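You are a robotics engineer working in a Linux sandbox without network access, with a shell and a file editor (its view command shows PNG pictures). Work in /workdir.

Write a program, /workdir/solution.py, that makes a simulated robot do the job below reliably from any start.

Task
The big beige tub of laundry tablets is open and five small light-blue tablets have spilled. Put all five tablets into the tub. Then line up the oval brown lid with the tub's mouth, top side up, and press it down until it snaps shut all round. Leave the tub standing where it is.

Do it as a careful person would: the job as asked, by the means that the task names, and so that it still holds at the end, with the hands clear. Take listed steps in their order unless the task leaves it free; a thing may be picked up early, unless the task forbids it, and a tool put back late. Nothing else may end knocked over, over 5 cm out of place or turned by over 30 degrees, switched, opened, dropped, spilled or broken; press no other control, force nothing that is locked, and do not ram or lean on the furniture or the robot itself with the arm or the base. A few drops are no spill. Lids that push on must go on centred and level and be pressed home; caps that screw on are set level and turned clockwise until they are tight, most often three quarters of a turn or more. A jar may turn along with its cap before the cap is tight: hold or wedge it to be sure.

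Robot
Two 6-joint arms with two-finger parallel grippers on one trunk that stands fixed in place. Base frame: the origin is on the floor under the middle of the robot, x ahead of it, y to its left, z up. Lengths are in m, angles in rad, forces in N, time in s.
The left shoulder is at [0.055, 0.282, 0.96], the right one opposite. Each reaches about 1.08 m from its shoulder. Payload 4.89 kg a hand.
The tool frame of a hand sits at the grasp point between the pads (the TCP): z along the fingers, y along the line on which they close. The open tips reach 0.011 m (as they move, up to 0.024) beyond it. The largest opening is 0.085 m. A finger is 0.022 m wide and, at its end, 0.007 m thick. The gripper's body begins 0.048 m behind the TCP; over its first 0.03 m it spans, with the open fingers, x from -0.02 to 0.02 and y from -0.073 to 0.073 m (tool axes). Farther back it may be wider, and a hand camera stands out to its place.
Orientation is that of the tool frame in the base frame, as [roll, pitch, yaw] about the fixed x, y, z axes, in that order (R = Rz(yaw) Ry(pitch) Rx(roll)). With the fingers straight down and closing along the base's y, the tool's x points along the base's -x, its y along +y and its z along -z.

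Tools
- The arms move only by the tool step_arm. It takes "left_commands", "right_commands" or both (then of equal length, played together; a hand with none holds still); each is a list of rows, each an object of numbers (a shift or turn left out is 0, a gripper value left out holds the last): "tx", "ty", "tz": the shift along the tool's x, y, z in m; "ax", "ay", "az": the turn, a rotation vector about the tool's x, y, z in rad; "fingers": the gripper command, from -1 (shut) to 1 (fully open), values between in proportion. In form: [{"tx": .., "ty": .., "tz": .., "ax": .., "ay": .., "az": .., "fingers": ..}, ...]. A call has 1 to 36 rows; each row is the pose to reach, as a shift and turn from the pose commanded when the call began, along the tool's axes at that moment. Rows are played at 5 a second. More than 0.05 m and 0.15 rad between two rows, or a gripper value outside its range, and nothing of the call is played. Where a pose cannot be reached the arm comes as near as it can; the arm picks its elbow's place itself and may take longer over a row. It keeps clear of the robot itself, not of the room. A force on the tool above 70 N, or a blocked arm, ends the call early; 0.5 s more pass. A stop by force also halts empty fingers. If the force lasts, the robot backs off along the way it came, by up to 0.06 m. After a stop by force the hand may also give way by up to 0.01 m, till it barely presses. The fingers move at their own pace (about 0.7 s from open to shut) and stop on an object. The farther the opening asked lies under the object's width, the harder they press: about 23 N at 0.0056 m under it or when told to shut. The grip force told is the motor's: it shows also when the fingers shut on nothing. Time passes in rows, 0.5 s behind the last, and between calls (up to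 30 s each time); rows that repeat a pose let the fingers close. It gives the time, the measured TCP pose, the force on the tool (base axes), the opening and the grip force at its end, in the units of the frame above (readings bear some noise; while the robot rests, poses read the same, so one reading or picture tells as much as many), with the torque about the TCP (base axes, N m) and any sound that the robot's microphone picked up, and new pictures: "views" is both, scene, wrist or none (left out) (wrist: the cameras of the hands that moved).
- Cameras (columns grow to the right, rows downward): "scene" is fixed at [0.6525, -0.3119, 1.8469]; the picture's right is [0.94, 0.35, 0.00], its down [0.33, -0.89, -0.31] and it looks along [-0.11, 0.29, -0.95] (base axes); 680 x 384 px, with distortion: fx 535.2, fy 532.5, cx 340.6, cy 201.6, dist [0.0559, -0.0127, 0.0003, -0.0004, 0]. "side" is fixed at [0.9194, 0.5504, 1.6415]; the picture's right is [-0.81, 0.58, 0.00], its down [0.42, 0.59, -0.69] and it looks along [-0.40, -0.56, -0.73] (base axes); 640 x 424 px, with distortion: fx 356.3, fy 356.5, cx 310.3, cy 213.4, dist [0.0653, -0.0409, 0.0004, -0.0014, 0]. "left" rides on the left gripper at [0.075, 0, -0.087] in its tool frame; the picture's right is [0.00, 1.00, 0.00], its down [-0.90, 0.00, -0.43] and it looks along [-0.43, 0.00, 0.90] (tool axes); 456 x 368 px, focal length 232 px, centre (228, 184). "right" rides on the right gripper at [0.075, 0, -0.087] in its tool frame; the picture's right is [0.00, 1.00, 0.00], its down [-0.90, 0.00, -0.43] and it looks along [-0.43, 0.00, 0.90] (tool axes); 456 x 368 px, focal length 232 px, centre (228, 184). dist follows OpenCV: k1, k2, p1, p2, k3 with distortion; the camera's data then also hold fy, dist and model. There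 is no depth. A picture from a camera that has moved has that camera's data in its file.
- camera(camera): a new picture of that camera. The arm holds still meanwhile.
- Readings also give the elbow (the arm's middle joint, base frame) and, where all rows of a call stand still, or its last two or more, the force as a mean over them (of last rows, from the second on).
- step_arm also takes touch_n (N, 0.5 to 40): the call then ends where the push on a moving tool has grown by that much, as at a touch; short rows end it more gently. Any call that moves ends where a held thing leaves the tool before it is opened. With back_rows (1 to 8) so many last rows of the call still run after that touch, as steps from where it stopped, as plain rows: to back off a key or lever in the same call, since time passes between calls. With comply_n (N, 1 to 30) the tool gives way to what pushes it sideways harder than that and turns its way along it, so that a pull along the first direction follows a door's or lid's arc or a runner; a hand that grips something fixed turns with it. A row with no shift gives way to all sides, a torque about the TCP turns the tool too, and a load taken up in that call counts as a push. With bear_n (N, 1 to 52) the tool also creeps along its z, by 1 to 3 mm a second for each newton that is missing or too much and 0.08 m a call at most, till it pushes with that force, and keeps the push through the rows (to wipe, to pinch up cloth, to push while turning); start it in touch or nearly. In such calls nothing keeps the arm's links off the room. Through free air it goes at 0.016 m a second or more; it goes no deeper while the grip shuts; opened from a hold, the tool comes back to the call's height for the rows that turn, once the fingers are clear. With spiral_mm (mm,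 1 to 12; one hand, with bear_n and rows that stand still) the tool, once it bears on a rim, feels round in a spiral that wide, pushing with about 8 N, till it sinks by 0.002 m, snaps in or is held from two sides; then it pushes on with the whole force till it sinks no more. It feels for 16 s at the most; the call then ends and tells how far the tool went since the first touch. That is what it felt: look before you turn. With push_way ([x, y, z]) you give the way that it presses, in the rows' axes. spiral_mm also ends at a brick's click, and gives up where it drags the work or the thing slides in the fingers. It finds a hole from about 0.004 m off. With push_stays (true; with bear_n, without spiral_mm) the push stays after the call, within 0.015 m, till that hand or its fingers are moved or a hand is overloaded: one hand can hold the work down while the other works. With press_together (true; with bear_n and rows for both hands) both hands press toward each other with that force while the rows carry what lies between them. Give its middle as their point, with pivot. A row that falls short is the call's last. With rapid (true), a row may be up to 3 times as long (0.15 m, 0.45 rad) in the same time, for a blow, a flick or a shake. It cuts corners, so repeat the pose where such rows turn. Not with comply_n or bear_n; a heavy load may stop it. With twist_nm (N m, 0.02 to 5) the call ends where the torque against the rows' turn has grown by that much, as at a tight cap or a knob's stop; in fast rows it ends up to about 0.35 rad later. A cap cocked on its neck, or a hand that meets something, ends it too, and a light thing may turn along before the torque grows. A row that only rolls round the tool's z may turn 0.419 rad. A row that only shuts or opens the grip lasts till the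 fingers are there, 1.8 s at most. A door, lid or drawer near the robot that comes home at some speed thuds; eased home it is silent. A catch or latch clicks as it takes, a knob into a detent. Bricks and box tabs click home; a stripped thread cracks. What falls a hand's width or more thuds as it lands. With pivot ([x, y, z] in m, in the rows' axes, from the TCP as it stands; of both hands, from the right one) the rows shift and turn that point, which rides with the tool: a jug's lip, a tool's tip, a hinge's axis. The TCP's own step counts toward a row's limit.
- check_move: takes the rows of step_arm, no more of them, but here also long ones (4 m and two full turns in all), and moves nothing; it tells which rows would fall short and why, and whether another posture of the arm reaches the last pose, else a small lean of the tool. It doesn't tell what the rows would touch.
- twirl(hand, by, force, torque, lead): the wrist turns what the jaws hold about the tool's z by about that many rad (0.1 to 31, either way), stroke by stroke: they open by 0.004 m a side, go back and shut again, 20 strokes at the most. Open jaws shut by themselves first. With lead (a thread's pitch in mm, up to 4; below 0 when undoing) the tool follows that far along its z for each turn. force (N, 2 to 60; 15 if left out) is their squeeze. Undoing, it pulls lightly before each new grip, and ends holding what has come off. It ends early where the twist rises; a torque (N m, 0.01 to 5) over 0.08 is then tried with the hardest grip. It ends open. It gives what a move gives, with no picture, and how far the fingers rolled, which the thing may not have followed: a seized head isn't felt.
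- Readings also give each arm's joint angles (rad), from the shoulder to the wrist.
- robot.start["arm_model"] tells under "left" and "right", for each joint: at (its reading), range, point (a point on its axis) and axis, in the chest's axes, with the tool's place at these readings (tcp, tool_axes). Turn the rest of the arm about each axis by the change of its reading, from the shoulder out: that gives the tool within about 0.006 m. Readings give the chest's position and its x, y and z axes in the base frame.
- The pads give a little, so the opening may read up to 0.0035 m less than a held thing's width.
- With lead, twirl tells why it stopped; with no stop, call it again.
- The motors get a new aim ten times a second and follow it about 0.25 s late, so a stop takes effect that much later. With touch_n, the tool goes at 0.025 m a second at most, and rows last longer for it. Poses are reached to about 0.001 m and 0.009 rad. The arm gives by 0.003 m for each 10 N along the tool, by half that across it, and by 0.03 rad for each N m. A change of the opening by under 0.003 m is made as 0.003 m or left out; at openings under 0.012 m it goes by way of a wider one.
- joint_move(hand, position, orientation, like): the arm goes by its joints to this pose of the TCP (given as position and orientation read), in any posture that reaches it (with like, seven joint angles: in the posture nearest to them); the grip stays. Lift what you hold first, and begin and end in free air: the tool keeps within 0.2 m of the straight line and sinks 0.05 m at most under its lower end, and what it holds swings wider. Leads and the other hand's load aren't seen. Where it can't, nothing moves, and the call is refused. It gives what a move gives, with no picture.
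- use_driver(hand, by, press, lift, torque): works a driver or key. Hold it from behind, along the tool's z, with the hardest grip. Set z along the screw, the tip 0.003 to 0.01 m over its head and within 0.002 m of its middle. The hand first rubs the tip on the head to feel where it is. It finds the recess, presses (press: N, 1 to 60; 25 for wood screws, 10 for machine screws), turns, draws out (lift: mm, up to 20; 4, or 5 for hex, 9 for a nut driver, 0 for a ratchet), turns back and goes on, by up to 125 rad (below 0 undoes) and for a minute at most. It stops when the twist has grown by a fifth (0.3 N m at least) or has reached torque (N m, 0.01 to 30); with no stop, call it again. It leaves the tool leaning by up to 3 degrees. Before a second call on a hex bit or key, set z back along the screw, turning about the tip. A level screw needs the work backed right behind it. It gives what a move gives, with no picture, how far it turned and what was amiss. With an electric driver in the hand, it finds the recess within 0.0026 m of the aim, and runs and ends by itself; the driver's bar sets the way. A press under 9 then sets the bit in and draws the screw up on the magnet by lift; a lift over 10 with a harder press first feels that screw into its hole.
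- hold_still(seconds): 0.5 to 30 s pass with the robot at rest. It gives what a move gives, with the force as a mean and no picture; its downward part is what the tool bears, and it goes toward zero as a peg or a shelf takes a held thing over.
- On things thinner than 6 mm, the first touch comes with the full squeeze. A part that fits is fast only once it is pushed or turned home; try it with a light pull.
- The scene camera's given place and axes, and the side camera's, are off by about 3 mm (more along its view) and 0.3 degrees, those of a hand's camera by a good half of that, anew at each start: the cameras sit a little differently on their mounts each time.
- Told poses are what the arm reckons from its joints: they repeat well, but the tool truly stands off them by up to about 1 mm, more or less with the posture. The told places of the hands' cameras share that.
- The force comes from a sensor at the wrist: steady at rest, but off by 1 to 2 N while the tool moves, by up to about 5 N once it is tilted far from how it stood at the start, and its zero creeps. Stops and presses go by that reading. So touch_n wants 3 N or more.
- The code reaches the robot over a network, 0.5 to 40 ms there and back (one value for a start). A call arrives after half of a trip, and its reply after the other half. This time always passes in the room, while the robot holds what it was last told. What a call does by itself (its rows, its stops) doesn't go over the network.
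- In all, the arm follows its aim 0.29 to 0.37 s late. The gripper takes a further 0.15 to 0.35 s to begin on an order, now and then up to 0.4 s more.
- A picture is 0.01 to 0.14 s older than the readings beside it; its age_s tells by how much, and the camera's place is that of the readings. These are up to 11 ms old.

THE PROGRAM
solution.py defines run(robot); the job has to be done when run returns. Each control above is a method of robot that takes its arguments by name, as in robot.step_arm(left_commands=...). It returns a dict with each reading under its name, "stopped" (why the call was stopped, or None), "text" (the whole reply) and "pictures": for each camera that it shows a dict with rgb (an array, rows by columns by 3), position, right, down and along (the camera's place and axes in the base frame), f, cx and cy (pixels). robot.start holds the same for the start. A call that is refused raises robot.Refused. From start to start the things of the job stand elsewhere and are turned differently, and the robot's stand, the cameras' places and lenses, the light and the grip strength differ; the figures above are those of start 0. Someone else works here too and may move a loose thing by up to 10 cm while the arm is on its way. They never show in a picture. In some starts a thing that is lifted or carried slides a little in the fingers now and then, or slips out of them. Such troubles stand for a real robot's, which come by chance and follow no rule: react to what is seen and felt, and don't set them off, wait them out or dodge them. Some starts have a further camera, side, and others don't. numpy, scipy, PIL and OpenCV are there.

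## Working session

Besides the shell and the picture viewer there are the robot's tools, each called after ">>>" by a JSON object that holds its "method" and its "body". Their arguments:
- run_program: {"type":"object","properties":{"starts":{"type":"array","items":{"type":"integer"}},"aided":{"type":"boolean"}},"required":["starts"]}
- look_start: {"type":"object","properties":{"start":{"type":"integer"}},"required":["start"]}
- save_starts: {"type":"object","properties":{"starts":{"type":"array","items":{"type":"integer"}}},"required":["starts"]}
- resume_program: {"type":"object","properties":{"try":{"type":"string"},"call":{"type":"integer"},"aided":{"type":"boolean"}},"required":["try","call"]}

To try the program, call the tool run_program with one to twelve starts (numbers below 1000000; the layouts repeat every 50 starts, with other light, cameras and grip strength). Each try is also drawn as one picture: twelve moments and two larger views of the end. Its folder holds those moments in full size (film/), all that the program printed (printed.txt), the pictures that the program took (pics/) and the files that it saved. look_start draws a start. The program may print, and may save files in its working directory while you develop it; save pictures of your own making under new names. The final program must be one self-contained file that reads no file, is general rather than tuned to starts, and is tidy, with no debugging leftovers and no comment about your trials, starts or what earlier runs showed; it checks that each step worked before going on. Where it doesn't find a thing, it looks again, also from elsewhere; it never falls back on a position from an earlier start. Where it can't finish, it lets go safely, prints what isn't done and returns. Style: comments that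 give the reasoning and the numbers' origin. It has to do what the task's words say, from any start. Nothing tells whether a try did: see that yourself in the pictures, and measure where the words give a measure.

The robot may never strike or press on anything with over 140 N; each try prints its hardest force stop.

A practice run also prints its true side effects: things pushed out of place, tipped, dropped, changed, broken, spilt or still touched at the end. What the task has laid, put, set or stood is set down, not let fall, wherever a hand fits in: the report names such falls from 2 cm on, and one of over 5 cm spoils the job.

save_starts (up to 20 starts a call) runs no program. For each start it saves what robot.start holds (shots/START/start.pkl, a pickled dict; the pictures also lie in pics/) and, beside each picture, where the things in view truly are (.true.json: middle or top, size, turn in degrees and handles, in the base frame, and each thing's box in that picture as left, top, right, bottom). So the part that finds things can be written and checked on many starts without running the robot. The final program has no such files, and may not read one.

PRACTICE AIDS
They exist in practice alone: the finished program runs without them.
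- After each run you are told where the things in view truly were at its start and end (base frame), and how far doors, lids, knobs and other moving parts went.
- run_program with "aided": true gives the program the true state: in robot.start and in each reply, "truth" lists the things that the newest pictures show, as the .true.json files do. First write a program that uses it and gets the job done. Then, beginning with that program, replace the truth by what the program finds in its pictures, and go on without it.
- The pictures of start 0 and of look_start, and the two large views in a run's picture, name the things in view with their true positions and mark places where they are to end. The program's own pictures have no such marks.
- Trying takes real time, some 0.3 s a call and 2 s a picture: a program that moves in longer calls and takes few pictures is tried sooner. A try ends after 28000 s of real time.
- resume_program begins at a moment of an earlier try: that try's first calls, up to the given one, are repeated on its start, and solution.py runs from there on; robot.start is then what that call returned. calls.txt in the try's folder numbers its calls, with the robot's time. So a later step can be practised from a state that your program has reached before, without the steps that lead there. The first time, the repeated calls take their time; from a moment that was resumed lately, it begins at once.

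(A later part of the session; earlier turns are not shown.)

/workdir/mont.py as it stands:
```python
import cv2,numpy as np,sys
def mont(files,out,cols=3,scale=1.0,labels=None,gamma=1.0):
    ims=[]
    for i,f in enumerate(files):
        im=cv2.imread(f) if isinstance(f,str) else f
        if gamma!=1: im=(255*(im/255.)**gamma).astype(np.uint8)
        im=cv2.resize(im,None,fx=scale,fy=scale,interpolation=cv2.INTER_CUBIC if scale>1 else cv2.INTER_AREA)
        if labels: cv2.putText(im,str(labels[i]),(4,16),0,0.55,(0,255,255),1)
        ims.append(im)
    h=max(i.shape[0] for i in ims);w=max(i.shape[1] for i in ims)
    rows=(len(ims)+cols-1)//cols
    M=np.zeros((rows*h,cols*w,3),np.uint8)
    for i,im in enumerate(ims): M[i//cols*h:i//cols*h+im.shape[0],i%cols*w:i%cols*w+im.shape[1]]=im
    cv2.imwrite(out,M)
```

```bash
cd /workdir && cat dev/c_plan.py && cat dev/d_arm.py
```

```text
# ------------------------------------------------------------------------------------------------
# Planning. A pose is [x, y, z, yaw, lean x, lean y]: the TCP, the turn from "fingers down, camera
# toward the robot", and the angle by which the fingers point off the vertical, as a direction.
# ------------------------------------------------------------------------------------------------
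BASES = {"left": np.array([0.06, 0.42, 0.96]), "right": np.array([0.06, -0.42, 0.96])}
OTHER = {"left": "right", "right": "left"}
UPPER_ARM, FOREARM, WRIST_OFFSET, WRIST_LINK, TOOL_LENGTH = 0.425, 0.392, 0.134, 0.100, 0.242  # arm_model
LONGEST_SPAN = 0.809                # shoulder to wrist with the elbow still bent by 0.28
ROLL_LIMIT = 2.95                   # the last joint ends at 3.05
CAMERA = np.array([0.075, 0, -0.087])
OPEN = 0.085
UP = np.array([0, 0, 1.0, 0, 0, 0])

# The lid is wider than the jaws open, so they pinch one end. It narrows by about 1 mm for each mm
# outward; under a width of 0.079 it tapers too fast to be held, so the pinch is midway to 0.085.
PINCH_FROM_MIDDLE, PINCH_HEIGHT, PINCH_WIDTH = 0.0615, 0.014, 0.082
CLEAR_OF_LID = np.array([-0.006, 0, 0])     # this far back the open fingers have 0.004 to spare a side


def lean_turn(poses):
    return Rotation.from_rotvec(np.stack([poses[..., 5], -poses[..., 4], 0 * poses[..., 4]], -1))


def tool_axes(poses):
    spin = Rotation.from_rotvec(poses[..., 3:4] * [0, 0, 1.0])
    return (lean_turn(poses) * spin).as_matrix() * [-1, 1, -1]


def wrist_of(side, poses):
    """Tool axes, wrist centre, first joint, the link before the wrist, and the last joint.

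    The wrist lies a fixed way beside the plane of upper arm and forearm, toward the robot's middle.
    """
    axes = tool_axes(poses)
    wrist = poses[..., :3] - TOOL_LENGTH * axes[..., 2]
    x, y = wrist[..., 0] - BASES[side][0], wrist[..., 1] - BASES[side][1]
    heading = np.arctan2(y, x) + np.sign(BASES[side][1]) * np.arcsin(np.minimum(WRIST_OFFSET / np.hypot(x, y), 1))
    link = unit(np.cross(axes[..., 2], np.stack([-np.sin(heading), np.cos(heading), 0 * heading], -1)))
    roll = np.arctan2(-(link * axes[..., 1]).sum(-1), -(link * axes[..., 0]).sum(-1))
    return axes, wrist, heading, link, roll


def unwound(side, poses):
    """Of the yaws a whole turn apart, take the one that the last joint reaches."""
    poses = np.array(poses, float)
    _, _, heading, _, roll = wrist_of(side, poses)
    poses[..., 3] = heading + roll + wrap(poses[..., 3] - heading - roll)
    return poses


def pose_of(side, position, axes):
    lean = axes[:2, 2] / np.sinc(np.arccos(np.clip(-axes[2, 2], -1, 1)) / np.pi)
    upright = lean_turn(np.r_[0, 0, 0, 0, lean]).inv().as_matrix() @ axes
    return unwound(side, [*position, np.arctan2(-upright[1, 0], -upright[0, 0]), *lean])


def shifted(poses, along_tool):
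    shift = tool_axes(poses) @ along_tool
    return poses + np.concatenate([shift, 0 * shift], -1)


def travel(change):
    """How far any part of the hand moves: its outermost parts lie 0.1 to 0.2 from the TCP."""
    return np.linalg.norm(change * [1, 1, 1, 0.1, 0.2, 0.2], axis=-1)


def trace(corners, spacing=0.012):
    """Poses along the straight stretches between the given ones."""
    poses = [corners[0][None]]
    for a, b in zip(corners, corners[1:]):
        poses.append(np.linspace(a, b, 2 + int(travel(b - a) / spacing))[1:])
    return np.concatenate(poses)


def hand_balls(opening, load=None):
    """Rows of x, y, z, radius in the tool frame that cover the hand, its camera and its load."""
    tip, pad = tip_reach(opening), opening / 2
    quarter = [(0.0075, pad + 0.0035, tip - 0.0035, 0.004), (0.0075, pad + 0.004, tip - 0.013, 0.005),
               (0.005, pad + 0.007, tip - 0.026, 0.008), (0.006, pad + 0.014, tip - 0.046, 0.014),
               (0.005, 0.034 + pad / 2, -0.048, 0.015), (0.005, 0.047 + pad / 4, -0.072, 0.016)]
    balls = [(i * x, j * y, z, r) for x, y, z, r in quarter for i in (-1, 1) for j in (-1, 1)]
    balls += [(0, y, -0.068, 0.022) for y in (-0.02, 0.02)]
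    balls += [(0, 0, z, 0.04) for z in (-0.11, -0.14, -0.17, -0.205)]
    balls += [(0.082, 0, -0.097, 0.026), (0.05, 0, -0.115, 0.02)]
    if load == "tablet":
        balls += [(x, 0, 0.019, 0.019) for x in (-0.008, 0.008)]
    if load == "lid":
        balls += [(PINCH_FROM_MIDDLE + x, y, PINCH_HEIGHT - 0.008, 0.009)
                  for x, y, _ in oval_points(np.array(LID) - 0.008, count=20)]
    return np.array(balls)


def arm_balls(side, poses, opening, load=None):
    """Middles and radii of balls that cover arm and hand, and by how much (m) each pose is in reach."""
    base = BASES[side]
    axes, wrist, heading, link, roll = wrist_of(side, poses)
    ahead = np.column_stack([np.cos(heading), np.sin(heading), 0 * heading])
    knuckle = wrist - WRIST_LINK * link
    out, high = ((knuckle - base) * ahead).sum(1), knuckle[:, 2] - base[2]
    span = np.hypot(out, high)
    rise = np.arctan2(high, out) + np.arccos(np.clip(
        (span ** 2 + UPPER_ARM ** 2 - FOREARM ** 2) / (2 * span * UPPER_ARM), -1, 1))
    elbow = base + UPPER_ARM * (np.cos(rise)[:, None] * ahead + np.sin(rise)[:, None] * [0, 0, 1])
    aside = np.sign(base[1]) * WRIST_OFFSET * np.cross(ahead, [0, 0, 1])
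    in_reach = np.minimum.reduce([LONGEST_SPAN - span, span - 0.25, 0.1 * (ROLL_LIMIT - np.abs(roll))])

    limbs = [(base + aside, elbow + aside, 7, 0.06), (elbow, knuckle - aside, 8, 0.05),
             (knuckle - aside, knuckle, 3, 0.05), (knuckle - 0.02 * link, wrist, 3, 0.05),
             (wrist - 0.025 * axes[..., 2], wrist, 1, 0.05)]
    hand = hand_balls(opening, load)
    middles = [np.linspace(a, b, count, axis=1) for a, b, count, _ in limbs]
    middles.append(poses[:, None, :3] + hand[:, :3] @ axes.transpose(0, 2, 1))
    radii = np.concatenate([np.full(count, radius) for _, _, count, radius in limbs] + [hand[:, 3]])
    return np.concatenate(middles, 1), radii, in_reach


def tub_wall():
    """Points on one quarter of the tub's wall, in the tub's own frame."""
    rings = [oval_points([np.interp(z, TUB_PROFILE[:, 0], TUB_PROFILE[:, k]) for k in (1, 2)], z, 160)[:41]
             for z in np.linspace(BOARD_Z, RIM_Z, 60)]
    return cKDTree(np.concatenate(rings + [oval_points(MOUTH, RIM_Z, 160)[:41]]))


class Room:
    """What is known to stand where, and the ways round it."""
    FAR = 0.06      # more room than this makes no difference to any choice

    def __init__(self, arms, corner, tub):
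        self.arms, self.corner, self.tub, self.lid, self.tablets = arms, corner, tub, None, []
        self.wall = tub_wall()
        self.random = np.random.default_rng(0)

    def boxes(self, reaching_for):
        """Rows of middle, half size and yaw. What the hand reaches for is left out, and the
        top that it lies on is lowered, since the finger tips are meant to come close to that."""
        tops = {BOARD_Z: [0, BOARD_SIZE[0], -BOARD_SIZE[1], 0], TABLE_Z: [0, 1.0, -1.5, 1.5]}
        floor = reaching_for and floor_under(reaching_for.centre, self.corner)
        upright = np.vstack([FURNISHINGS, [[*span, z - 0.03 * (z == floor)] for z, span in tops.items()]])
        boxes = [[self.corner[0] + (x0 + x1) / 2, self.corner[1] + (y0 + y1) / 2, top / 2,
                  (x1 - x0) / 2, (y1 - y0) / 2, top / 2, 0] for x0, x1, y0, y1, top in upright]
        boxes += [[*t.centre, *np.array(t.size) / 2, t.yaw] for t in self.tablets if t is not reaching_for]
        if self.lid is not None and self.lid is not reaching_for:
            boxes.append([*self.lid.centre + [0, 0, LID_H / 2], *LID, LID_H / 2, self.lid.yaw])
        return np.array(boxes)

    def margins(self, side, poses, opening, load=None, reaching_for=None):
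        """For each pose the least gap between the arm and anything else; below 0 if out of reach."""
        middles, radii, in_reach = arm_balls(side, poses, opening, load)
        points = middles.reshape(-1, 3)
        gaps = np.full(len(points), 1.0)
        for *box, yaw in self.boxes(reaching_for):
            near = np.flatnonzero(points[:, 2] < box[2] + box[5] + 2 * self.FAR)
            q = np.abs((points[near] - box[:3]) @ turn_z(yaw)) - box[3:]
            gaps[near] = np.minimum(gaps[near], np.linalg.norm(np.maximum(q, 0), axis=1) + np.minimum(q.max(1), 0))
        q = np.abs((points - [*self.tub.centre[:2], 0]) @ turn_z(self.tub.yaw))
        near = np.flatnonzero((q < np.r_[TUB_PROFILE[2, 1:], RIM_Z] + 2 * self.FAR).all(1))
        gaps[near] = np.minimum(gaps[near], self.wall.query(q[near], eps=0.02)[0])
        # Balls of 0.06 cover every part of the other arm, whatever their own size.
        other = cKDTree(arm_balls(OTHER[side], self.arms[OTHER[side]].pose[None], OPEN)[0][0])
        gaps = np.minimum(gaps, other.query(points, distance_upper_bound=0.18)[0] - 0.06)
        gaps = np.minimum((gaps.reshape(len(poses), -1) - radii).min(1), self.FAR)
        return np.where(in_reach < 0, np.minimum(gaps, 0) + in_reach, gaps)

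    def route(self, side, goal, opening, load=None):
        """Corner poses of a clear way from where the hand is to the goal, or None.

        Two corners between the ends are varied at random, keeping the best. The way should keep
        0.03 clear, except near ends that are tighter themselves; a load stays over the board.
        """
        start = self.arms[side].pose
        ends = self.margins(side, np.array([start, goal]), opening, load)
        if ends[1] < 0:
            return None
        spread = np.array([0.06, 0.06, 0.05, 0.2, 0.12, 0.12]) * [1, 1, 1, 1, *[load != "lid"] * 2]

        def judge(corners):
            poses = trace([start, *corners, goal], 0.015)
            wanted = np.minimum.reduce([np.full(len(poses), 0.03), ends[0] + 0.15 * travel(poses - start) - 0.002,
                                        ends[1] + 0.15 * travel(poses - goal) - 0.002])
            margins = self.margins(side, poses, opening, load)
            cost = travel(np.diff(poses, axis=0)).sum() + 10 * np.maximum(wanted - margins, 0).sum()
            if load:
                cost += 0.5 * np.maximum(np.abs(poses[:, 0] - self.corner[0] - 0.18) - 0.12, 0).sum()
            return cost, bool((margins >= np.minimum(wanted, 0.6 * wanted)).all()), corners

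        best = judge(np.linspace(start, goal, 4)[1:3])
        if not best[1]:
            for height in (RIM_Z + 0.08, RIM_Z + 0.14):
                over = np.array([end + UP * max(height - end[2], 0) for end in (start, goal)])
                best = min(best, judge(over), key=lambda way: way[0])
            for trial in range(600):
                if best[1] and trial >= 40:
                    break
                change = self.random.normal(size=(2, 6)) * spread * self.random.choice([0.2, 0.5, 1.5])
                change *= self.random.random((2, 6)) < 0.5
                best = min(best, judge(best[2] + change), key=lambda way: way[0])
        return [start, *best[2], goal] if best[1] else None


Grasp = namedtuple("Grasp", "merit side pose opening width")
STAND_OFF = np.array([0, 0, -0.07])     # from here the camera looks straight at what is to be taken


def tablet_grasp(room, tablet, failed):
    """The best way to take a tablet by two opposite sides, unlike the failed poses; or None.

    Upright and across the narrow side is best. Where the tub's belly is in the way or the arm
    falls short, the hand pitches (far, if its camera is on top), and it may roll a little or
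    take the tablet askew or off its middle: the pads straighten that out as they close.
    """
    floor = tablet.centre[2] - tablet.size[2] / 2

    def judge(side, quarter, gap, styles):
        askew, pitch, roll, along = styles.T
        width, yaw = tablet.size[1 - quarter % 2], tablet.yaw + quarter * np.pi / 2 + askew
        c, s, tip = np.cos(yaw), np.sin(yaw), tip_reach(width)
        poses = np.column_stack([tablet.centre[0] + c * along, tablet.centre[1] + s * along, 0 * yaw,
                                 yaw, c * pitch - s * roll, s * pitch + c * roll])
        axes = tool_axes(poses)
        # The pads' ends come beside the tablet, with their lowest corner 0.003 off the top.
        poses[:, :2] -= axes[:, :2, 2] * (tip - 0.006)
        poses[:, 2] = floor + 0.003 + np.abs(axes[:, 2]) @ [0.011, (width + gap) / 2 + 0.004, tip]
        poses = unwound(side, poses)
        way_in = np.concatenate([shifted(poses, part * STAND_OFF) for part in (0, 0.3, 0.65, 1)])
        margins = room.margins(side, way_in, width + gap, reaching_for=tablet).reshape(4, -1).min(0)
        eyes = shifted(poses, STAND_OFF + CAMERA)[:, :3]
        usable = (margins > 0.003) & ~behind_tub(room.tub, eyes, tablet.centre)
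        for pose in failed:
            usable &= travel(poses - pose) > 0.03
        merits = (np.minimum(margins, 0.02) - np.abs(styles) @ [0.015, 0.005, 0.025, 0.3] - 0.3 * width + 0.5 * gap
                  - 0.008 * travel(poses - room.arms[side].pose) - 1.0 * ~usable)
        order = np.argsort(-merits)
        return Grasp(merits[order[0]], side, poses[order[0]], width + gap, width), styles[order[:6]]

    def refined(side, quarter, gap):
        """Styles (askew, pitch, roll, shift) are drawn at random, then nearer and nearer the best."""
        slant = 0.25 if gap > 0.02 else 0.1
        low, high = np.array([-slant, -1.1, -0.8 * slant, -0.007]), np.array([slant, 0.45, 0.8 * slant, 0.007])
        now = room.arms[side].pose
        present = [wrap(now[3] - tablet.yaw - quarter * np.pi / 2), *now[4:] @ turn_z(now[3])[:2, :2], 0]
        styles = np.vstack([np.clip(present, low, high), room.random.uniform(low, high, (80, 4))])
        for spread in (0.2, 0.1, 0.05, 0.0):
            grasp, best = judge(side, quarter, gap, styles)
            change = room.random.normal(size=(36, 4)) * spread * (high - low)
            styles = np.clip(np.vstack([best, np.repeat(best, 6, 0) + change]), low, high)
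        return grasp

    ways = list(product(BASES, range(4), (0.024, 0.015)))
    plain = np.outer(np.arange(-0.6, 0.46, 0.15), [0, 1, 0, 0])
    grasps = [judge(*way, plain)[0] for way in ways]
    if max(grasp.merit for grasp in grasps) < 0.013:
        grasps += [refined(*way) for way in ways]
    best = max(grasps, key=lambda grasp: grasp.merit)
    return best if best.merit > -0.5 else None


def release_poses(room, side, opening):
    """A pose over the mouth and one as deep inside it as the hand fits; or None."""
    tub, outward = room.tub, unit(room.tub.centre[:2] - BASES[side][:2])
    depths = np.arange(-0.06, 0.0601, 0.01)
    best = (-1, None)
    for half_turn, askew, lean in product((0, np.pi), (0, -0.25, 0.25), (0, 0.08, 0.16, 0.26, 0.38, 0.5)):
        middle = unwound(side, [*tub.centre, tub.yaw + np.pi / 2 + half_turn + askew, *lean * outward])
        poses = np.array([shifted(middle, [0, 0, depth]) for depth in depths])
        last = np.cumprod(room.margins(side, poses, opening, "tablet") > 0.006).sum() - 1
        merit = depths[last] - 0.03 * (lean + abs(askew) + travel(middle - room.arms[side].pose))
        if last >= 0 and depths[last] > -0.001 and merit > best[0]:
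            best = (merit, (poses[0], poses[last]))
    return best[1]


def viewpoint(room, side, target, distance, yaws):
    """A pose from which the hand's camera sees the target from steeply above; or None.

    The target is best put 15 degrees off the fingers' direction, in the middle of the part of the
    picture that they leave free. Where there is no room for that, the hand stands higher or leans.
    """
    outward = unit(target[:2] - BASES[side][:2])
    leans = [amount * outward for amount in (0, 0.08, 0.16, 0.26, 0.38, 0.5, 0.65)]
    leans += [amount * unit(room.tub.centre[:2] - target[:2] + 1e-6) for amount in (0.15, 0.3)]
    poses, costs = [], []
    for off, farther in product((0.26, 0.16, 0.06), (1, 1.2, 1.5)):
        aimed = np.array([[*target, yaw, *lean] for yaw in yaws for lean in leans])
        poses.append(shifted(aimed, farther * distance * np.array([np.sin(off), 0, -np.cos(off)]) - CAMERA))
        costs.append(np.linalg.norm(aimed[:, 4:], axis=1) + 2 * (0.26 - off) + 1.5 * (farther - 1))
    poses = unwound(side, np.concatenate(poses))
    costs = np.concatenate(costs) + travel(poses - room.arms[side].pose)
    eyes = shifted(poses, CAMERA)[:, :3]
    usable = (room.margins(side, poses, OPEN) > 0.015) & ~behind_tub(room.tub, eyes, target)
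    return poses[usable][costs[usable].argmin()] if usable.any() else None


def pinch_pose(side, lid, end):
    """The hand upright at one end (0 or 1) of a level lid, with its camera over the lid."""
    yaw = lid.yaw + end * np.pi
    return unwound(side, [*lid.centre + turn_z(yaw) @ [PINCH_FROM_MIDDLE, 0, PINCH_HEIGHT], yaw, 0, 0])


Carry = namedtuple("Carry", "side end place place_end")


def lid_carry(room):
    """Which hand takes the lid by which end, and where and which way round it puts it; or None.

    Where no hand reaches both the lid and the tub, one sets the lid down within the other's reach.
    """
    def best_end(side, oval, load=None):
        """How much reach and room are to spare at the better end of the oval, and that end."""
        ends = []
        for end in (0, 1):
            # At the rim the fingers are meant to come near the tub, so it is judged from higher up.
            pose = pinch_pose(side, oval, end)
            poses = pose + np.outer([0.018 * on_tub(oval), 0.028], UP)
            gap = room.margins(side, poses, OPEN, load, reaching_for=room.lid).min()
            spare = min(arm_balls(side, poses, OPEN)[2].min(), 3 * (gap - 0.008), 0.035)
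            ends.append((spare, -travel(pose - room.arms[side].pose), end))
        return max(ends)[::2]

    takes = {side: best_end(side, room.lid) for side in BASES}
    seats = {side: best_end(side, room.tub) for side in BASES}
    side = max(reversed(BASES), key=lambda side: min(takes[side][0], seats[side][0]))
    if min(takes[side][0], seats[side][0]) > 0:
        return Carry(side, takes[side][1], room.tub, seats[side][1])

    seater = max(BASES, key=lambda side: seats[side][0])
    helper = OTHER[seater]
    if seats[seater][0] < 0 or takes[helper][0] < 0:
        return None
    places = level_grid(room.corner + [0.09, -0.6], room.corner + [0.24, -0.1], BOARD_Z, 0.03).reshape(-1, 3)
    for centre in sorted(places, key=lambda place: apart(place, room.lid.centre)):
        for yaw in (np.pi / 2, np.pi / 4, 0, -np.pi / 4):
            place = Oval(centre, yaw, 1.0)
            spare, end = best_end(helper, place, "lid")
            if spare > 0.02 and best_end(seater, place)[0] > 0.02:
                return Carry(helper, takes[helper][1], place, end)
    return None


def press_pose(room, side, point):
    """Shut fingers with their tips 0.014 over the point, leaning only as far as the reach demands."""
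    leans = np.outer([0, 0.08, 0.16, 0.26, 0.38, 0.5], unit(point[:2] - BASES[side][:2]))
    poses = np.array([[*point + [0, 0, 0.014], room.arms[side].pose[3], *lean] for lean in leans])
    poses = unwound(side, shifted(poses, [0, 0, -tip_reach(0)]))
    return poses[np.argmax(arm_balls(side, poses + 0.015 * UP, 0)[2] > 0.008)]


# ------------------------------------------------------------------------------------------------
# Moving
# ------------------------------------------------------------------------------------------------
class Hitch(Exception):
    """A step went wrong in a way that a new look and a new try may mend."""


class Arm:
    """One arm and its last readings."""

    def __init__(self, robot, side):
        self.robot, self.side = robot, side
        self.load = None        # "tablet" or "lid" while the fingers hold one
        self.heard = []         # the sounds since this was last emptied
        self.note(robot.start)

    def note(self, reply):
        self.axes = Rotation.from_euler("xyz", reply[f"{self.side}_orientation"]).as_matrix()
        self.pose = pose_of(self.side, np.array(reply[f"{self.side}_position"]), self.axes)
        self.opening = reply[f"{self.side}_grip_width"]
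        self.squeeze = reply[f"{self.side}_grip_force"]
        self.force = np.array(reply[f"{self.side}_ft_force"])
        self.heard += [line for line in reply["text"].splitlines() if line.startswith("heard")]

    def step(self, rows, **options):
        """Play rows. Whatever stops them is a hitch."""
        reply = self.robot.step_arm(**{f"{self.side}_commands": rows}, **options)
        self.note(reply)
        if self.load and "left the tool" in (reply["stopped"] or ""):
            self.lose_load()
        if reply["stopped"]:
            raise Hitch(reply["stopped"].split(";")[0])

    def lose_load(self):
        load, self.load = self.load, None
        raise Hitch(f"the {load} slipped out of the fingers")

    def play(self, poses, **options):
        """One row for each pose, in as many calls as that takes."""
        for first in range(0, len(poses), 35):
            part = poses[first:first + 35]
            shifts = (part[:, :3] - self.pose[:3]) @ self.axes
            turns = Rotation.from_matrix(self.axes.T @ tool_axes(part)).as_rotvec()
            rows = [dict(zip(("tx", "ty", "tz", "ax", "ay", "az"), map(float, row)))
                    for row in np.hstack([shifts, turns])]
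            self.step(rows + rows[-1:], **options)          # the repeat lets the arm catch up
        if travel(self.pose - poses[-1]) > 0.008:
            raise Hitch(f"the {self.side} arm was held up on its way")

    def pace(self, poses, strides):
        """Pick the rows' poses from a dense trace; a row goes one stride, or turns by 3.2 rad a metre."""
        change = np.diff(poses, axis=0)
        turn = np.abs(change[:, 3]) + np.linalg.norm(change[:, 4:], axis=1)
        rows = np.r_[0, np.cumsum(np.maximum(np.linalg.norm(change[:, :3], axis=1), turn / 3.2) / strides)]
        marks = np.linspace(0, rows[-1], 2 + int(rows[-1]))[1:]
        return np.column_stack([np.interp(marks, rows, column) for column in poses.T])

    def slide(self, *corners, stride=0.012, **options):
        """Go straight from corner to corner."""
        self.play(self.pace(trace([self.pose, *corners], 0.004), stride), **options)

    def go(self, room, goal):
        """Go round the things in the room; slowly where they are near, since rows cut corners."""
        corners = room.route(self.side, goal, self.opening, self.load)
        if corners is None:
            raise Hitch(f"the {self.side} arm has no clear way")
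        poses = trace(corners, 0.005)
        margins = room.margins(self.side, poses[1:], self.opening, self.load)
        strides = np.clip(0.004 + 0.6 * margins, 0.008, 0.025 if self.load == "lid" else 0.04)
        self.play(self.pace(poses, strides))

    def settle(self, goal):
        """Take out the last millimetre by which a move misses."""
        for _ in range(3):
            if np.linalg.norm(self.pose[:3] - goal[:3]) < 0.0006:
                return
            self.slide(goal)

    def sink(self, depth):
        """Aim that much farther down, or up, than so far. In touch this sets the force, not the place."""
        shifts = np.linspace(0, 1, 2 + int(abs(depth) / 0.005))[1:, None] * (-depth * self.axes[2])
        rows = [dict(zip(("tx", "ty", "tz"), map(float, shift))) for shift in shifts]
        self.step(rows + rows[-1:])

    def grip(self, opening):
        self.step([{"fingers": float(np.clip(2 * opening / OPEN - 1, -1, 1))}] * 2)

    def holds(self, width):
        """Whether the fingers squeeze something that wide; the pads give by up to 0.0035."""
        return self.squeeze > 5 and width - 0.005 < self.opening < width + 0.006
```

```bash
cd /workdir && cat dev/e_job.py && cat dev/z_trace.py && cat exp.sh tv.sh
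```

```text
# ------------------------------------------------------------------------------------------------
# The job
# ------------------------------------------------------------------------------------------------
# Resting here, high above everything, the hands are out of each other's way and see the board.
REST = {"left": np.array([0.40, 0.40, 1.22, 0, 0, 0]), "right": np.array([0.40, -0.36, 1.22, 0, 0, 0])}
LOOK = 0.17             # from this far the lid or the mouth just fills a hand camera's free part
PROUD = 0.002           # a centred lid rides this much above the rim until it is pressed home
CENTRED = 0.002         # a lid nearer than this to the mouth's middle settles there by itself
ALIGNED = 0.05
HARDEST_PRESS = 55      # a push fit takes up to 45; the robot stops at 70


class Unfinished(Exception):
    """The job cannot be brought to its end."""


class Job:
    def __init__(self, robot):
        self.robot = robot
        self.arms = {side: Arm(robot, side) for side in BASES}
        self.room = None
        self.in_tub = 0
        self.failed_grasps = []
        self.taken_at = None        # the pose at which the present load was taken
        self.lettering = None
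        self.carry = None           # how the lid was last carried
        self.lid_home = None        # and from where
        self.lid_shut = False

    # ---- looking ---------------------------------------------------------------------------------
    def view(self, camera):
        arm = self.arms.get(camera)
        view = View(self.robot.camera(camera=camera)["pictures"][camera], arm and (arm.pose[:3], arm.axes, arm.opening))
        return view.place(self.room.corner, self.room.tub) if self.room else view

    def all_views(self):
        return [self.view(camera) for camera in self.robot.start["pictures"]]

    def rest(self, arm):
        if travel(arm.pose - REST[arm.side]) > 0.02:
            arm.go(self.room, REST[arm.side])
        if arm.opening < OPEN - 0.003:
            arm.grip(OPEN)

    def use(self, side):
        """The arm on that side, once the other one is out of its way."""
        self.rest(self.arms[OTHER[side]])
        return self.arms[side]

    def look_at(self, side, target, distance, yaws=np.arange(12) * np.pi / 6):
        """A picture of the target from that hand, or None where it cannot get a view."""
        arm = self.use(side)
        pose = viewpoint(self.room, side, target, distance, yaws)
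        if pose is None:
            return None
        if arm.opening < OPEN - 0.003:
            arm.grip(OPEN)
        arm.go(self.room, pose)
        return self.view(side)

    def find_room(self):
        """Board and tub. Until they are known, the hands stay at their resting height."""
        for ahead, inward in ((0, 0), (0.2, 0.12), (0.3, 0), (-0.08, 0.15)):
            for side, arm in self.arms.items():
                arm.slide(REST[side] + [ahead, -np.sign(BASES[side][1]) * inward, 0, 0, 0, 0], stride=0.04)
            views = self.all_views()
            corner = find_board(views)
            tub = corner is not None and find_tub([view.place(corner) for view in views], corner)
            if tub:
                self.room = Room(self.arms, corner, tub)
                self.note_things(views)
                return
        raise Unfinished("the open tub is nowhere to be seen")

    def note_things(self, views):
        """Lid and loose tablets, roughly, from wide views."""
        room = self.room
        views = [view.place(room.corner, room.tub) for view in views]
        sightings = [tablet for view in views for tablet in find_tablets(view)]
        room.tablets = distinct(sorted(sightings, key=lambda tablet: -tablet.score))
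        lids = [find_lid(views, BOARD_Z, room.corner + [0.0, -0.9], room.corner + [0.34, 0.0])]
        if self.carry:
            lids.append(find_lid(views, RIM_Z, room.tub.centre[:2] - 0.05, room.tub.centre[:2] + 0.05))
        room.lid = max(filter(None, lids), key=lambda lid: lid.score, default=None)

    def survey(self):
        """Look over everything afresh, with the hands out of the way."""
        room = self.room
        for arm in self.arms.values():
            self.rest(arm)
        views = self.all_views()
        self.note_things(views)
        if room.lid is None or not on_tub(room.lid):
            # What a hand measured from close by is better than this, unless the tub has moved.
            tub = find_tub([view.place(room.corner) for view in views], room.corner)
            if tub and (apart(tub.centre, room.tub.centre) > 0.005 or abs(wrap(tub.yaw - room.tub.yaw, np.pi)) > 0.07):
                room.tub = tub
                self.note_things(views)

    def note_tablets(self, view):
        """A near view replaces what was known of the tablets in it, and adds those farther off."""
        def plain_to_see(tablet):
            return (np.linalg.norm(tablet.centre - view.position) < 0.3
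                    and view.shows(tablet.centre + oval_points((0.015, 0.015), count=6)).all())

        seen = find_tablets(view)
        self.room.tablets = distinct([tablet for tablet in seen if plain_to_see(tablet)]
                                     + [tablet for tablet in self.room.tablets if not plain_to_see(tablet)] + seen)

    def search_tablets(self):
        """Look all round the tub and along the board's edges from close by, till a tablet shows."""
        room = self.room
        places = [room.tub.centre[:2] + offset for offset in ((0, 0.2), (0.14, 0), (-0.14, 0), (0, -0.17))]
        places += [room.corner + offset for offset in ((0.05, 0), (0.33, 0), (0.36, -0.2), (0.1, -0.65))]
        for place in places:
            for side in sorted(BASES, key=lambda side: apart(place, BASES[side])):
                view = self.look_at(side, np.r_[place, BOARD_Z], 0.33)
                if view:
                    self.note_tablets(view)
                    break
            if room.tablets:
                return

    # ---- tablets ---------------------------------------------------------------------------------
    def gather_tablets(self):
        for _ in range(4 * TABLET_COUNT):
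            try:
                if self.in_tub >= TABLET_COUNT or not self.room.tablets:
                    self.survey()
                if self.in_tub < TABLET_COUNT and not self.room.tablets:
                    self.search_tablets()
                if not self.room.tablets:
                    return
                self.put_in_tub(self.take_tablet())
            except Hitch as hitch:
                self.recover(hitch)

    def next_tablet(self):
        """Of the surest sightings, the one farthest from the tub: that frees the way to the others."""
        room = self.room
        surest = sorted(room.tablets, key=lambda tablet: -tablet.score)[:max(TABLET_COUNT - self.in_tub, 1)]
        others = [tablet for tablet in room.tablets if all(tablet is not sure for sure in surest)]
        for tablet in sorted(surest, key=lambda tablet: -apart(tablet.centre, room.tub.centre)) + others:
            grasp = tablet_grasp(room, tablet, self.failed_grasps)
            if grasp:
                return tablet, grasp
        raise Hitch("no hand can get at a tablet")

    def take_tablet(self):
        """Close in on a tablet, looking again at each stop; gives the arm that holds it."""
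        room = self.room
        tablet, grasp = self.next_tablet()
        for _ in range(3):
            arm = self.use(grasp.side)
            if abs(arm.opening - grasp.opening) > 0.003:
                arm.grip(grasp.opening)
            arm.go(room, shifted(grasp.pose, STAND_OFF))
            view = self.view(arm.side)
            self.note_tablets(view)
            near = [seen for seen in room.tablets if apart(seen.centre, tablet.centre) < 0.13]
            if not near:
                raise Hitch("a tablet is not where it was seen")
            tablet = min(near, key=lambda seen: apart(seen.centre, tablet.centre))
            grasp = tablet_grasp(room, tablet, self.failed_grasps)
            if grasp is None:
                raise Hitch("no hand can get at a tablet")
            if grasp.side == arm.side and travel(shifted(grasp.pose, STAND_OFF) - arm.pose) < 0.03:
                break
        else:
            raise Hitch("a tablet does not keep its place")

        if abs(arm.opening - grasp.opening) > 0.003:
            arm.grip(grasp.opening)
        self.failed_grasps.append(grasp.pose)       # until it has proved good
        arm.slide(shifted(grasp.pose, 0.8 * STAND_OFF), grasp.pose, touch_n=6)
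        arm.grip(grasp.width - 0.008)
        if not arm.holds(grasp.width):
            arm.grip(grasp.opening)
            raise Hitch("the fingers missed a tablet")
        self.failed_grasps.pop()
        room.tablets = [other for other in room.tablets if other is not tablet]
        arm.load, self.taken_at = "tablet", grasp.pose
        arm.slide(grasp.pose + 0.006 * UP, shifted(grasp.pose, STAND_OFF) + 0.006 * UP)
        return arm

    def put_in_tub(self, arm):
        """Check the mouth from just above it, then let the tablet go as deep down as the hand fits."""
        room, width = self.room, arm.opening
        release = width + 0.012
        for _ in range(3):
            poses = release_poses(room, arm.side, release)
            if poses is None:
                raise Hitch(f"the {arm.side} hand cannot get into the tub")
            arm.go(room, poses[0])
            view = self.view(arm.side)
            tub = fit_mouth([view], room.tub)
            if tub.score < 0.5:
                views = [view, self.view("scene"), self.view(OTHER[arm.side])]
                tub = find_tub([view.place(room.corner) for view in views], room.corner)
            if tub is None:
                raise Hitch("the tub's mouth does not show")
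            room.tub, before = tub, room.tub
            if tub.score >= 0.5 and apart(tub.centre, before.centre) < 0.012:
                break
        else:
            raise Hitch("the tub does not keep its place")

        poses = release_poses(room, arm.side, release)
        if poses is None:
            raise Hitch(f"the {arm.side} hand cannot get into the tub")
        arm.slide(*poses, touch_n=5)
        if not arm.holds(width):
            arm.lose_load()
        arm.load = None
        arm.grip(release)
        self.in_tub += 1
        arm.slide(poses[0], stride=0.02)

    # ---- lid -------------------------------------------------------------------------------------
    def close_tub(self):
        for _ in range(10):
            try:
                if self.room.lid is None:
                    raise Hitch("the lid is not to be seen")
                if not on_tub(self.room.lid):
                    self.carry_lid()
                elif not self.lid_lies_true():
                    self.lift_and_lay(self.room.tub)
                elif self.press_lid():
                    return
                else:
                    self.lift_and_lay(self.lid_home)        # so that the mouth can be measured anew
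            except Hitch as hitch:
                self.recover(hitch)

    def carry_lid(self):
        """Bring the lid from the board to the tub, or to where the other hand can take it on."""
        room = self.room
        for arm in self.arms.values():
            self.rest(arm)
        carry = lid_carry(room)
        if carry is None:
            raise Hitch("no hand can bring the lid to the tub")
        if on_tub(carry.place):
            self.measure_mouth(carry.side, pinch_pose(carry.side, carry.place, carry.place_end)[3])
            carry = carry._replace(place=room.tub)
        if self.measure_lid(carry.side, pinch_pose(carry.side, room.lid, carry.end)[3]):
            self.carry, self.lid_home = carry, room.lid._replace(yaw=room.lid.yaw + (carry.end - carry.place_end) * np.pi)
            self.pinch_lid(self.arms[carry.side], carry.end)
            self.lay_lid(self.arms[carry.side], carry.place, carry.place_end)

    def measure_mouth(self, side, yaw):
        """The hand that is to place the lid looks at the mouth turned as it will be then, so
        that its camera's error is the same in both measurements and drops out."""
        room = self.room
        view = self.look_at(side, room.tub.centre, LOOK, [yaw])
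        tub = view and fit_mouth([view], fit_mouth([view], room.tub), 0.002)
        if not tub or tub.score < 0.6:
            raise Hitch("the tub's mouth does not show")
        room.tub = tub

    def measure_lid(self, side, yaw):
        """The lid where it lies; tells whether that is about where it was expected."""
        room, expected = self.room, self.room.lid
        view = self.look_at(side, expected.centre + [0, 0, SKIRT_H], LOOK, [yaw])
        lid = view and find_lid([view], expected.centre[2], expected.centre[:2] - 0.11, expected.centre[:2] + 0.11)
        if not lid:
            raise Hitch("the lid is not where it was seen")
        lid = lid._replace(yaw=expected.yaw + wrap(lid.yaw - expected.yaw, np.pi))
        if apart(lid.centre, expected.centre) > 0.015 or abs(lid.yaw - expected.yaw) > 0.25:
            room.lid = lid
            return False
        lid = fit_lid(view, lid)
        if lid.score < 0.5:
            raise Hitch("the lid does not lie flat")
        self.lettering = read_print(view, lid)
        room.lid = lid._replace(centre=np.r_[lid.centre[:2], expected.centre[2]])
        return True

    def see_lid(self, view, expected):
        lid = view and follow_print(view, self.lettering, expected)
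        if not lid or lid.score < 0.7:
            raise Hitch("the lid is not level where it should be")
        return lid

    def pinch_lid(self, arm, end):
        """Come down where the lid is narrower, slide in, pinch and lift. The width tells the depth."""
        room = self.room
        pinch = pinch_pose(arm.side, room.lid, end)
        outside = shifted(pinch, CLEAR_OF_LID)
        arm.go(room, outside + 0.028 * UP)
        arm.slide(outside, touch_n=5)
        for _ in range(3):
            arm.slide(pinch, stride=0.003)
            arm.settle(pinch)
            arm.grip(0.078)                 # no farther, or a shallow pinch would squirt the lid out
            if arm.squeeze > 5 and arm.opening > 0.0797:
                arm.load, self.taken_at, room.lid = "lid", pinch, None
                arm.grip(0.074)
                arm.slide(pinch + 0.025 * UP, stride=0.006)
                return
            pinch = shifted(pinch, [PINCH_WIDTH - arm.opening, 0, 0])
            arm.grip(OPEN)
        raise Hitch("the fingers get no hold of the lid")

    def lay_lid(self, arm, place, end):
        """Line the lid up by the picture, lower it to 0.001 over where it will rest, and let go.

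        The pinch holds no push from below, so the lid is not pressed on while it is held.
        """
        rest_z = RIM_Z + PROUD if on_tub(place) else place.centre[2]
        seat = pinch_pose(arm.side, place, end)
        seat[2] = rest_z + PINCH_HEIGHT + 0.001
        arm.go(self.room, seat + 0.024 * UP)
        for above in (0.006, 0.0):
            in_hand = shifted(arm.pose, [PINCH_FROM_MIDDLE, 0, PINCH_HEIGHT])[:3]
            held = self.see_lid(self.view(arm.side), Oval(in_hand, arm.pose[3], 1))
            turn = wrap(place.yaw - held.yaw, np.pi)
            goal = np.r_[place.centre + turn_z(turn) @ (arm.pose[:3] - held.centre), arm.pose[3] + turn, 0, 0]
            goal[2] = seat[2] + above
            arm.slide(goal, stride=0.004)
        arm.settle(goal)
        if not arm.holds(PINCH_WIDTH):
            arm.lose_load()
        arm.load, self.room.lid = None, place
        arm.grip(OPEN)
        arm.slide(*shifted(goal, CLEAR_OF_LID) + np.outer([0.003, 0.025], UP), stride=0.006)

    def lid_lies_true(self):
        """Whether the lid lies on the rim centred and in line, seen from where the mouth was measured."""
        room, (side, _, _, end) = self.room, self.carry
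        view = self.look_at(side, room.tub.centre, LOOK, [pinch_pose(side, room.tub, end)[3]])
        lid = self.see_lid(view, room.lid)
        askew, above = wrap(lid.yaw - room.tub.yaw, np.pi), lid.centre[2] - room.tub.centre[2]
        room.lid = Oval(np.r_[lid.centre[:2], RIM_Z + np.clip(above + 0.001, 0, 0.004)], room.tub.yaw + askew, lid.score)
        return apart(lid.centre, room.tub.centre) < CENTRED and abs(askew) < ALIGNED

    def lift_and_lay(self, place):
        """Take the loose lid off the rim by the end that was held before, and lay it down again."""
        arm = self.arms[self.carry.side]
        if arm.opening < OPEN - 0.003:
            arm.grip(OPEN)
        self.pinch_lid(arm, self.carry.place_end)
        self.lay_lid(arm, place, self.carry.place_end)

    def press_lid(self):
        """Press the middle with shut fingers till the lid snaps, then each end as hard."""
        room, arm = self.room, self.arms[self.carry.side]
        arm.grip(0)
        arm.heard = []
        force = HARDEST_PRESS
        for along in (0, 0.036, -0.036):
            top = np.r_[room.tub.centre[:2], RIM_Z + LID_H] + turn_z(room.tub.yaw) @ [along, 0, 0]
            over = press_pose(room, arm.side, top)
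            arm.go(room, over)
            idle, depth = arm.force[2], 0
            # Arm and fingers give by 0.001 for each 1.8 N, so a step of 0.004 adds 7 N.
            while arm.force[2] - idle < force and arm.pose[2] > over[2] - 0.02 and depth < 0.06:
                step = 0.004 if depth else 0.014
                arm.sink(step)
                depth += step
                if not self.lid_shut and any("snap" in sound for sound in arm.heard):
                    self.lid_shut, force = True, arm.force[2] - idle
            arm.sink(-depth - 0.015)
            if not self.lid_shut:
                break
        return self.lid_shut

    # ---- trouble and end -------------------------------------------------------------------------
    def let_go(self):
        """Put a load back where it came from, and back each low hand off along its fingers."""
        for arm in self.arms.values():
            if arm.load:
                load = arm.load
                with suppress(Hitch):       # a touch or a slip ends the way down early
                    arm.go(self.room, shifted(self.taken_at, 0.4 * STAND_OFF))
                    arm.slide(self.taken_at + 0.001 * UP, touch_n=5)
                arm.load = None
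                arm.grip(OPEN if load == "lid" else arm.opening + 0.012)
            if arm.pose[2] < RIM_Z + 0.045 and self.room.margins(arm.side, arm.pose[None], arm.opening)[0] < 0.02:
                arm.slide(shifted(arm.pose, 0.8 * STAND_OFF))

    def recover(self, hitch):
        for _ in range(3):
            print(f"Trying again: {hitch}.")
            try:
                self.let_go()
                self.survey()
                return
            except Hitch as another:
                hitch = another
        raise Unfinished(hitch)

    def report(self):
        if self.in_tub < TABLET_COUNT:
            print(f"Not done: only {self.in_tub} of {TABLET_COUNT} tablets are known to be in the tub.")
        if not self.lid_shut:
            print("Not done: the lid is not shut.")


def run(robot):
    job = Job(robot)
    try:
        job.find_room()
        job.gather_tablets()
        job.close_tub()
        for arm in job.arms.values():
            job.rest(arm)
    except (Unfinished, Hitch, robot.Refused) as trouble:
        print(f"Stopped: {trouble}.")
    job.report()


# ======== development trace (not part of the program) ========
import time as _t
def _f(x):
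    if isinstance(x, Oval): return 'O(%s y%.1f s%.2f)' % (None if x.centre is None else np.round(x.centre, 4).tolist(), np.degrees(x.yaw), x.score)
    if isinstance(x, Tablet): return 'T(%s y%.0f h%d s%.2f)' % (np.round(x.centre, 3).tolist()[:2], np.degrees(x.yaw), x.size[2] * 1000, x.score)
    if isinstance(x, Grasp): return 'G(%s m%.3f %s o%.3f w%.3f)' % (x.side, x.merit, np.round(x.pose, 3).tolist(), x.opening, x.width)
    if isinstance(x, np.ndarray): return str(np.round(x, 4).tolist())
    if isinstance(x, (list, tuple)): return '[' + ', '.join(map(_f, x)) + ']'
    if isinstance(x, float): return '%.3f' % x
    return str(x)
_LOG = open('trace.txt', 'w')
_N = [0]
def _p(*a): print(*a, file=_LOG, flush=True)
def _wrap(name):
    fn = globals()[name]
    def w(*a, **k):
        t = _t.process_time(); r = fn(*a, **k); _p('   ', name, _f(r), '%.1fs' % (_t.process_time() - t)); return r
    globals()[name] = w
for _n in 'find_board find_tub find_lid fit_mouth fit_lid follow_print find_tablets tablet_grasp lid_carry'.split(): _wrap(_n)
def _wrapm(name):
    fn = getattr(Job, name)
    def w(self, *a, **k):
        _p('>', name, *[str(x) for x in a if isinstance(x, (str, Exception))]); return fn(self, *a, **k)
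    setattr(Job, name, w)
for _n in [n for n in vars(Job) if not n.startswith('_') and n not in ('view', 'all_views', 'rest', 'use', 'note_tablets', 'next_tablet', 'report') and callable(vars(Job)[n])]: _wrapm(_n)
class _Robot:
    def __init__(s, r): s.r = r; s.start = r.start; s.Refused = r.Refused
    def __getattr__(s, n): return getattr(s.r, n)
    def camera(s, camera):
        _N[0] += 1; _p('  #%d pic' % _N[0], camera); return s.r.camera(camera=camera)
    def step_arm(s, **k):
        _N[0] += 1; r = s.r.step_arm(**k)
        for h in ('left', 'right'):
            if h + '_commands' in k:
                p = pose_of(h, np.array(r[h + '_position']), Rotation.from_euler('xyz', r[h + '_orientation']).as_matrix())
                _p('  #%d t%.0f' % (_N[0], r['clock']), h[0], 'n%d' % len(k[h + '_commands']), _f(p[:3]), np.degrees(p[3:]).round(1).tolist(), 'F', r[h + '_ft_force'], 'w', r[h + '_grip_width'], r[h + '_grip_force'], (r['stopped'] or '')[:110],
                   *[l[:160] for l in r['text'].splitlines() if not l.startswith(('left_', 'right_', 'clock', 'chest', 'left joints', 'right joints', 'stopped'))])
        return r
_run = run
def run(robot):
    _run(_Robot(robot)); _p('end')
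#!/bin/bash
cd /workdir; cat dev/a_head.py dev/b_vision.py dev/c_plan.py dev/d_arm.py dev/e_job.py dev/$1 dev/z_trace.py > solution.py; python -m py_compile solution.py
#!/bin/bash
# tv.sh run start from-pattern [n]
sed -n "/$3/,\$p" runs/$1_start$2/trace.txt | sed 's/; the commanded pose.*//; s/stopped in row/ROW/; s/ hand): the held thing left the tool/) LEFT/; s/, /,/g; s/ [0-9.]*s$//' | grep -v 'find_tablets \[\]\|> look_at\|> see_lid\|> note_things\|> let_go' | cut -c1-${5:-170} | head -${4:-80}
```

```bash
cd /workdir && ls runs | tail -30 && cat dev/x2.py && cat t_fine.py | head -60
```

```text
002_start1
005_start0
006_start0
007_start0
008_start0
009_start0
010_start0
011_start0
011_start1
012_start1
013_start1
014_start1
015_start1
016_start1
017_start0
017_start2
017_start22
017_start3
017_start8
017_start9
018_start3
019_start3

def run(robot):
    job=Job(robot); job.room=room=Room(job.arms,np.array([0.57,0.328]),Oval(np.array([0.748,0.009,0.978]),np.radians(90),1))
    room.lid=home=Oval(np.array([0.699,-0.251,BOARD_Z]),np.pi/2,1)
    arm=job.arms['right']; job.measure_lid('right',-np.pi/2)
    def rel():
        l=follow_print(job.view('right'),job.lettering,Oval(shifted(arm.pose,[0.062,0,0.014])[:3],arm.pose[3],1))
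        q=(l.centre-arm.pose[:3])@arm.axes
        return '(%.1f %.1f %.1f y%.1f s%.2f)'%(*(q*1000),np.degrees(wrap(l.yaw-arm.pose[3],np.pi)),l.score), l
    for d in [0.059]*8:
      try:
        p=shifted(pinch_pose('right',room.lid,1),[PINCH_FROM_MIDDLE-d,0,0]); out=shifted(p,[d-0.069,0,0])
        arm.slide(out+0.02*UP,out); arm.slide(p,stride=0.002); arm.settle(p)
        arm.grip(0); print('shut',rel()[0],arm.opening,arm.squeeze); w=arm.opening
        base=np.array([0.70,-0.32,0.80,-np.pi/2,0,0])
        for k in range(10):
            arm.slide(base+[0.04*(-1)**k,0,0,0,0,0],stride=0.02)
            if abs(arm.opening-w)>0.0004: print('   ',k,rel()[0],arm.opening); w=arm.opening
        print('    end',rel()[0],arm.opening)
        arm.slide(base); arm.slide(base-0.018*UP,stride=0.004); arm.grip(OPEN)
        arm.slide(shifted(arm.pose,[-0.006,0,0]),stride=0.003); f,l=rel()
        room.lid=Oval(np.r_[l.centre[:2],BOARD_Z],np.pi/2+wrap(l.yaw-np.pi/2,np.pi),1)
      except Hitch as h:
        print('   ',k,h)
        with suppress(Hitch): arm.grip(OPEN)
        with suppress(Hitch): arm.slide(arm.pose+0.05*UP)
        room.lid=home
        job.measure_lid('right',-np.pi/2) or job.measure_lid('right',-np.pi/2)
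from t_plan import *
from geo import loadpic
from mont import mont
import glob
def hv(f,w):
    p=loadpic(f); x=-0.4298*p['along']-0.9029*p['down']; z=0.9029*p['along']-0.4298*p['down']; R=np.column_stack([x,p['right'],z])
    return View(p,(p['position']-R@CAMERA,R,w)),p
def show(p,v,pts):
    im=cv2.resize((255*(p['rgb'][...,::-1]/255.)**0.6).astype(np.uint8),None,fx=1.4,fy=1.4,interpolation=cv2.INTER_CUBIC)
    for q,s in zip((v.project(pts)+0.5)*1.4-0.5,v.shows(pts)): cv2.circle(im,tuple(np.round(q*16).astype(int)),12,(0,255,0) if s else (0,0,255),-1,shift=4)
    return im
def boxpts(t):
    e=np.linspace(-.5,.5,9); P=[(a,b,.5) for a in e for b in(-.5,.5)]+[(b,a,.5) for a in e for b in(-.5,.5)]
    return np.array(P)*t.size@turn_z(t.yaw).T+t.centre
if __name__=='__main__':
    r=room_of(0); ims=[]
    for n,w in((5,.05),(13,.028),(24,.05),(27,.028)):
        v,p=hv(f'runs/007_start0/pics/{n:03d}_left.png',w); v.balance(r.corner,r.tub); t0=time.time()
        T=[fit_tablet(v,s,BOARD_Z,r.tub) for s in blue_spots(v,r.corner+[-0.03,-0.85],r.corner+[0.5,0.2],BOARD_Z+0.012,r.tub)]
        print(n,v.hand[0].round(3),[(t.centre.round(4).tolist(),round(np.degrees(t.yaw)),t.size,round(t.score,2)) for t in T],round(time.time()-t0,1))
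        ims.append(show(p,v,np.concatenate([boxpts(t) for t in T])))
    for n,w,c in((49,.079,(0.621,-0.023,1.015)),(51,.079,(0.621,-0.024,0.986)),(56,.085,(0.621,-0.024,0.98)),(58,.085,(0.621,-0.024,0.98)),(91,.085,(0.621,-0.024,0.978))):
        v,p=hv(f'runs/007_start0/pics/{n:03d}_right.png',w)
        for off in((0,0,0),(0.004,-0.003,0.002)):
            l,tilt=fit_outline([v],oval_points(LID,SKIRT_H),np.array(c)+off,np.radians(88),bluer_outside,np.array([.01,.01,.004,.2,.04,.04]),(0.010,0.004,0.0015,0.001))
            print(n,v.hand[0].round(4),l.centre.round(4),round(np.degrees(l.yaw),1),round(l.score,2),round(np.degrees(tilt),1))
        ims.append(show(p,v,oval_points(LID,SKIRT_H)@turn_z(l.yaw).T+l.centre))
    mont(ims,'v/fine.png',3,1)
```

```bash
cd /workdir && cat runs/019_start3/printed.txt | head -50; ls runs/019_start3/pics | grep png | tr '\n' ' '; grep -n 'fit_lid\|pic' runs/019_start3/trace.txt | head -8; head -20 t_plan.py
```

```text
shut (59.3 -1.4 14.0 y-0.1 s0.97) 0.0829 32.8
    end (59.6 -1.0 14.2 y-0.0 s0.97) 0.0829
shut (59.8 -1.3 14.4 y-0.4 s0.97) 0.0826 32.5
    7 (65.0 -1.0 18.3 y-0.5 s0.96) 0.0784
    end (65.0 -0.7 19.0 y-0.5 s0.96) 0.0784
shut (59.9 -0.9 13.9 y-0.9 s0.97) 0.0826 32.4
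    end (59.7 -1.0 14.5 y-0.9 s0.97) 0.0826
shut (59.0 -1.6 14.4 y0.2 s0.97) 0.0829 32.3
    3 (61.3 -0.9 15.5 y-0.4 s0.97) 0.0813
    end (61.4 -1.1 15.8 y-0.4 s0.97) 0.0813
shut (59.9 -1.0 14.1 y-0.4 s0.97) 0.0826 33.2
    end (59.9 -1.0 14.3 y-0.3 s0.97) 0.0826
shut (59.9 -1.0 14.4 y-0.7 s0.97) 0.0826 32.4
    1 (64.6 -1.0 17.5 y-0.4 s0.96) 0.0784
    end (64.9 -1.0 17.9 y-0.5 s0.96) 0.0784
shut (60.2 -1.0 14.5 y-0.4 s0.97) 0.0819 32.2
    9 (65.7 -0.7 18.8 y-0.6 s0.95) 0.0781
    end (65.7 -0.7 18.8 y-0.6 s0.95) 0.0781
shut (59.3 -1.1 14.0 y-0.5 s0.97) 0.0829 32.7
    4 stopped in row 5 (right hand): the held thing left the tool
121_side.png 123_right.png 127_right.png 140_right.png 145_right.png 150_right.png 160_right.png 163_right.png 168_right.png 176_right.png 188_right.png 193_right.png 198_right.png 203_right.png 211_right.png 216_right.png 221_right.png 232_right.png 238_right.png 243_right.png 246_right.png 256_right.png 261_right.png 266_right.png 277_right.png 278_right.png 284_right.png 291_right.png 301_right.png 4:  #2 pic right
6:    fit_lid O([0.6984, -0.2515, 0.7663] y89.5 s0.86) 0.0s
10:  #6 pic right
22:  #17 pic right
28:  #22 pic right
33:  #26 pic right
43:  #35 pic right
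47:  #38 pic right
import sys,time
from types import SimpleNamespace as NS
from geo import load,truth,pickle
exec(''.join(open('dev/'+f).read() for f in('a_head.py','b_vision.py','c_plan.py')))
L=pickle.load(open('lids.pkl','rb'))
def room_of(s):
    T=truth(s); tt=[t for t in T if 'tub' in t['name'] and 'lid' not in t['name']][0]
    r=Room({h:NS(pose=p) for h,p in {'left':np.array([0.40,0.40,1.22,0,0,0.]),'right':np.array([0.40,-0.36,1.22,0,0,0.])}.items()},np.array(L[s])+[-0.13,0.578],Oval(np.r_[tt['centre'][:2],RIM_Z],np.radians(tt['yaw']),1))
    r.tablets=[Tablet(np.array(t['centre']),np.radians(t['yaw']),TABLET,1) for t in T if t['name']=='laundry tablet']
    r.lid=Oval(np.r_[L[s],BOARD_Z],np.pi/2,1)
    return r
if __name__=='__main__':
  d=load(0)
  for h in BASES:
    p=pose_of(h,np.array(d[h+'_position']),Rotation.from_euler('xyz',d[h+'_orientation']).as_matrix())
    m,r,ir=arm_balls(h,p[None],0.085); print(p.round(3),m[0,7].round(4),d[h+'_elbow'],ir,wrist_of(h,p)[4],d[h+'_joint angles'][6])
  for s in range(50):
    r=room_of(s); out=[]; t0=time.time()
    for t in r.tablets:
        g=tablet_grasp(r,t,[])
```

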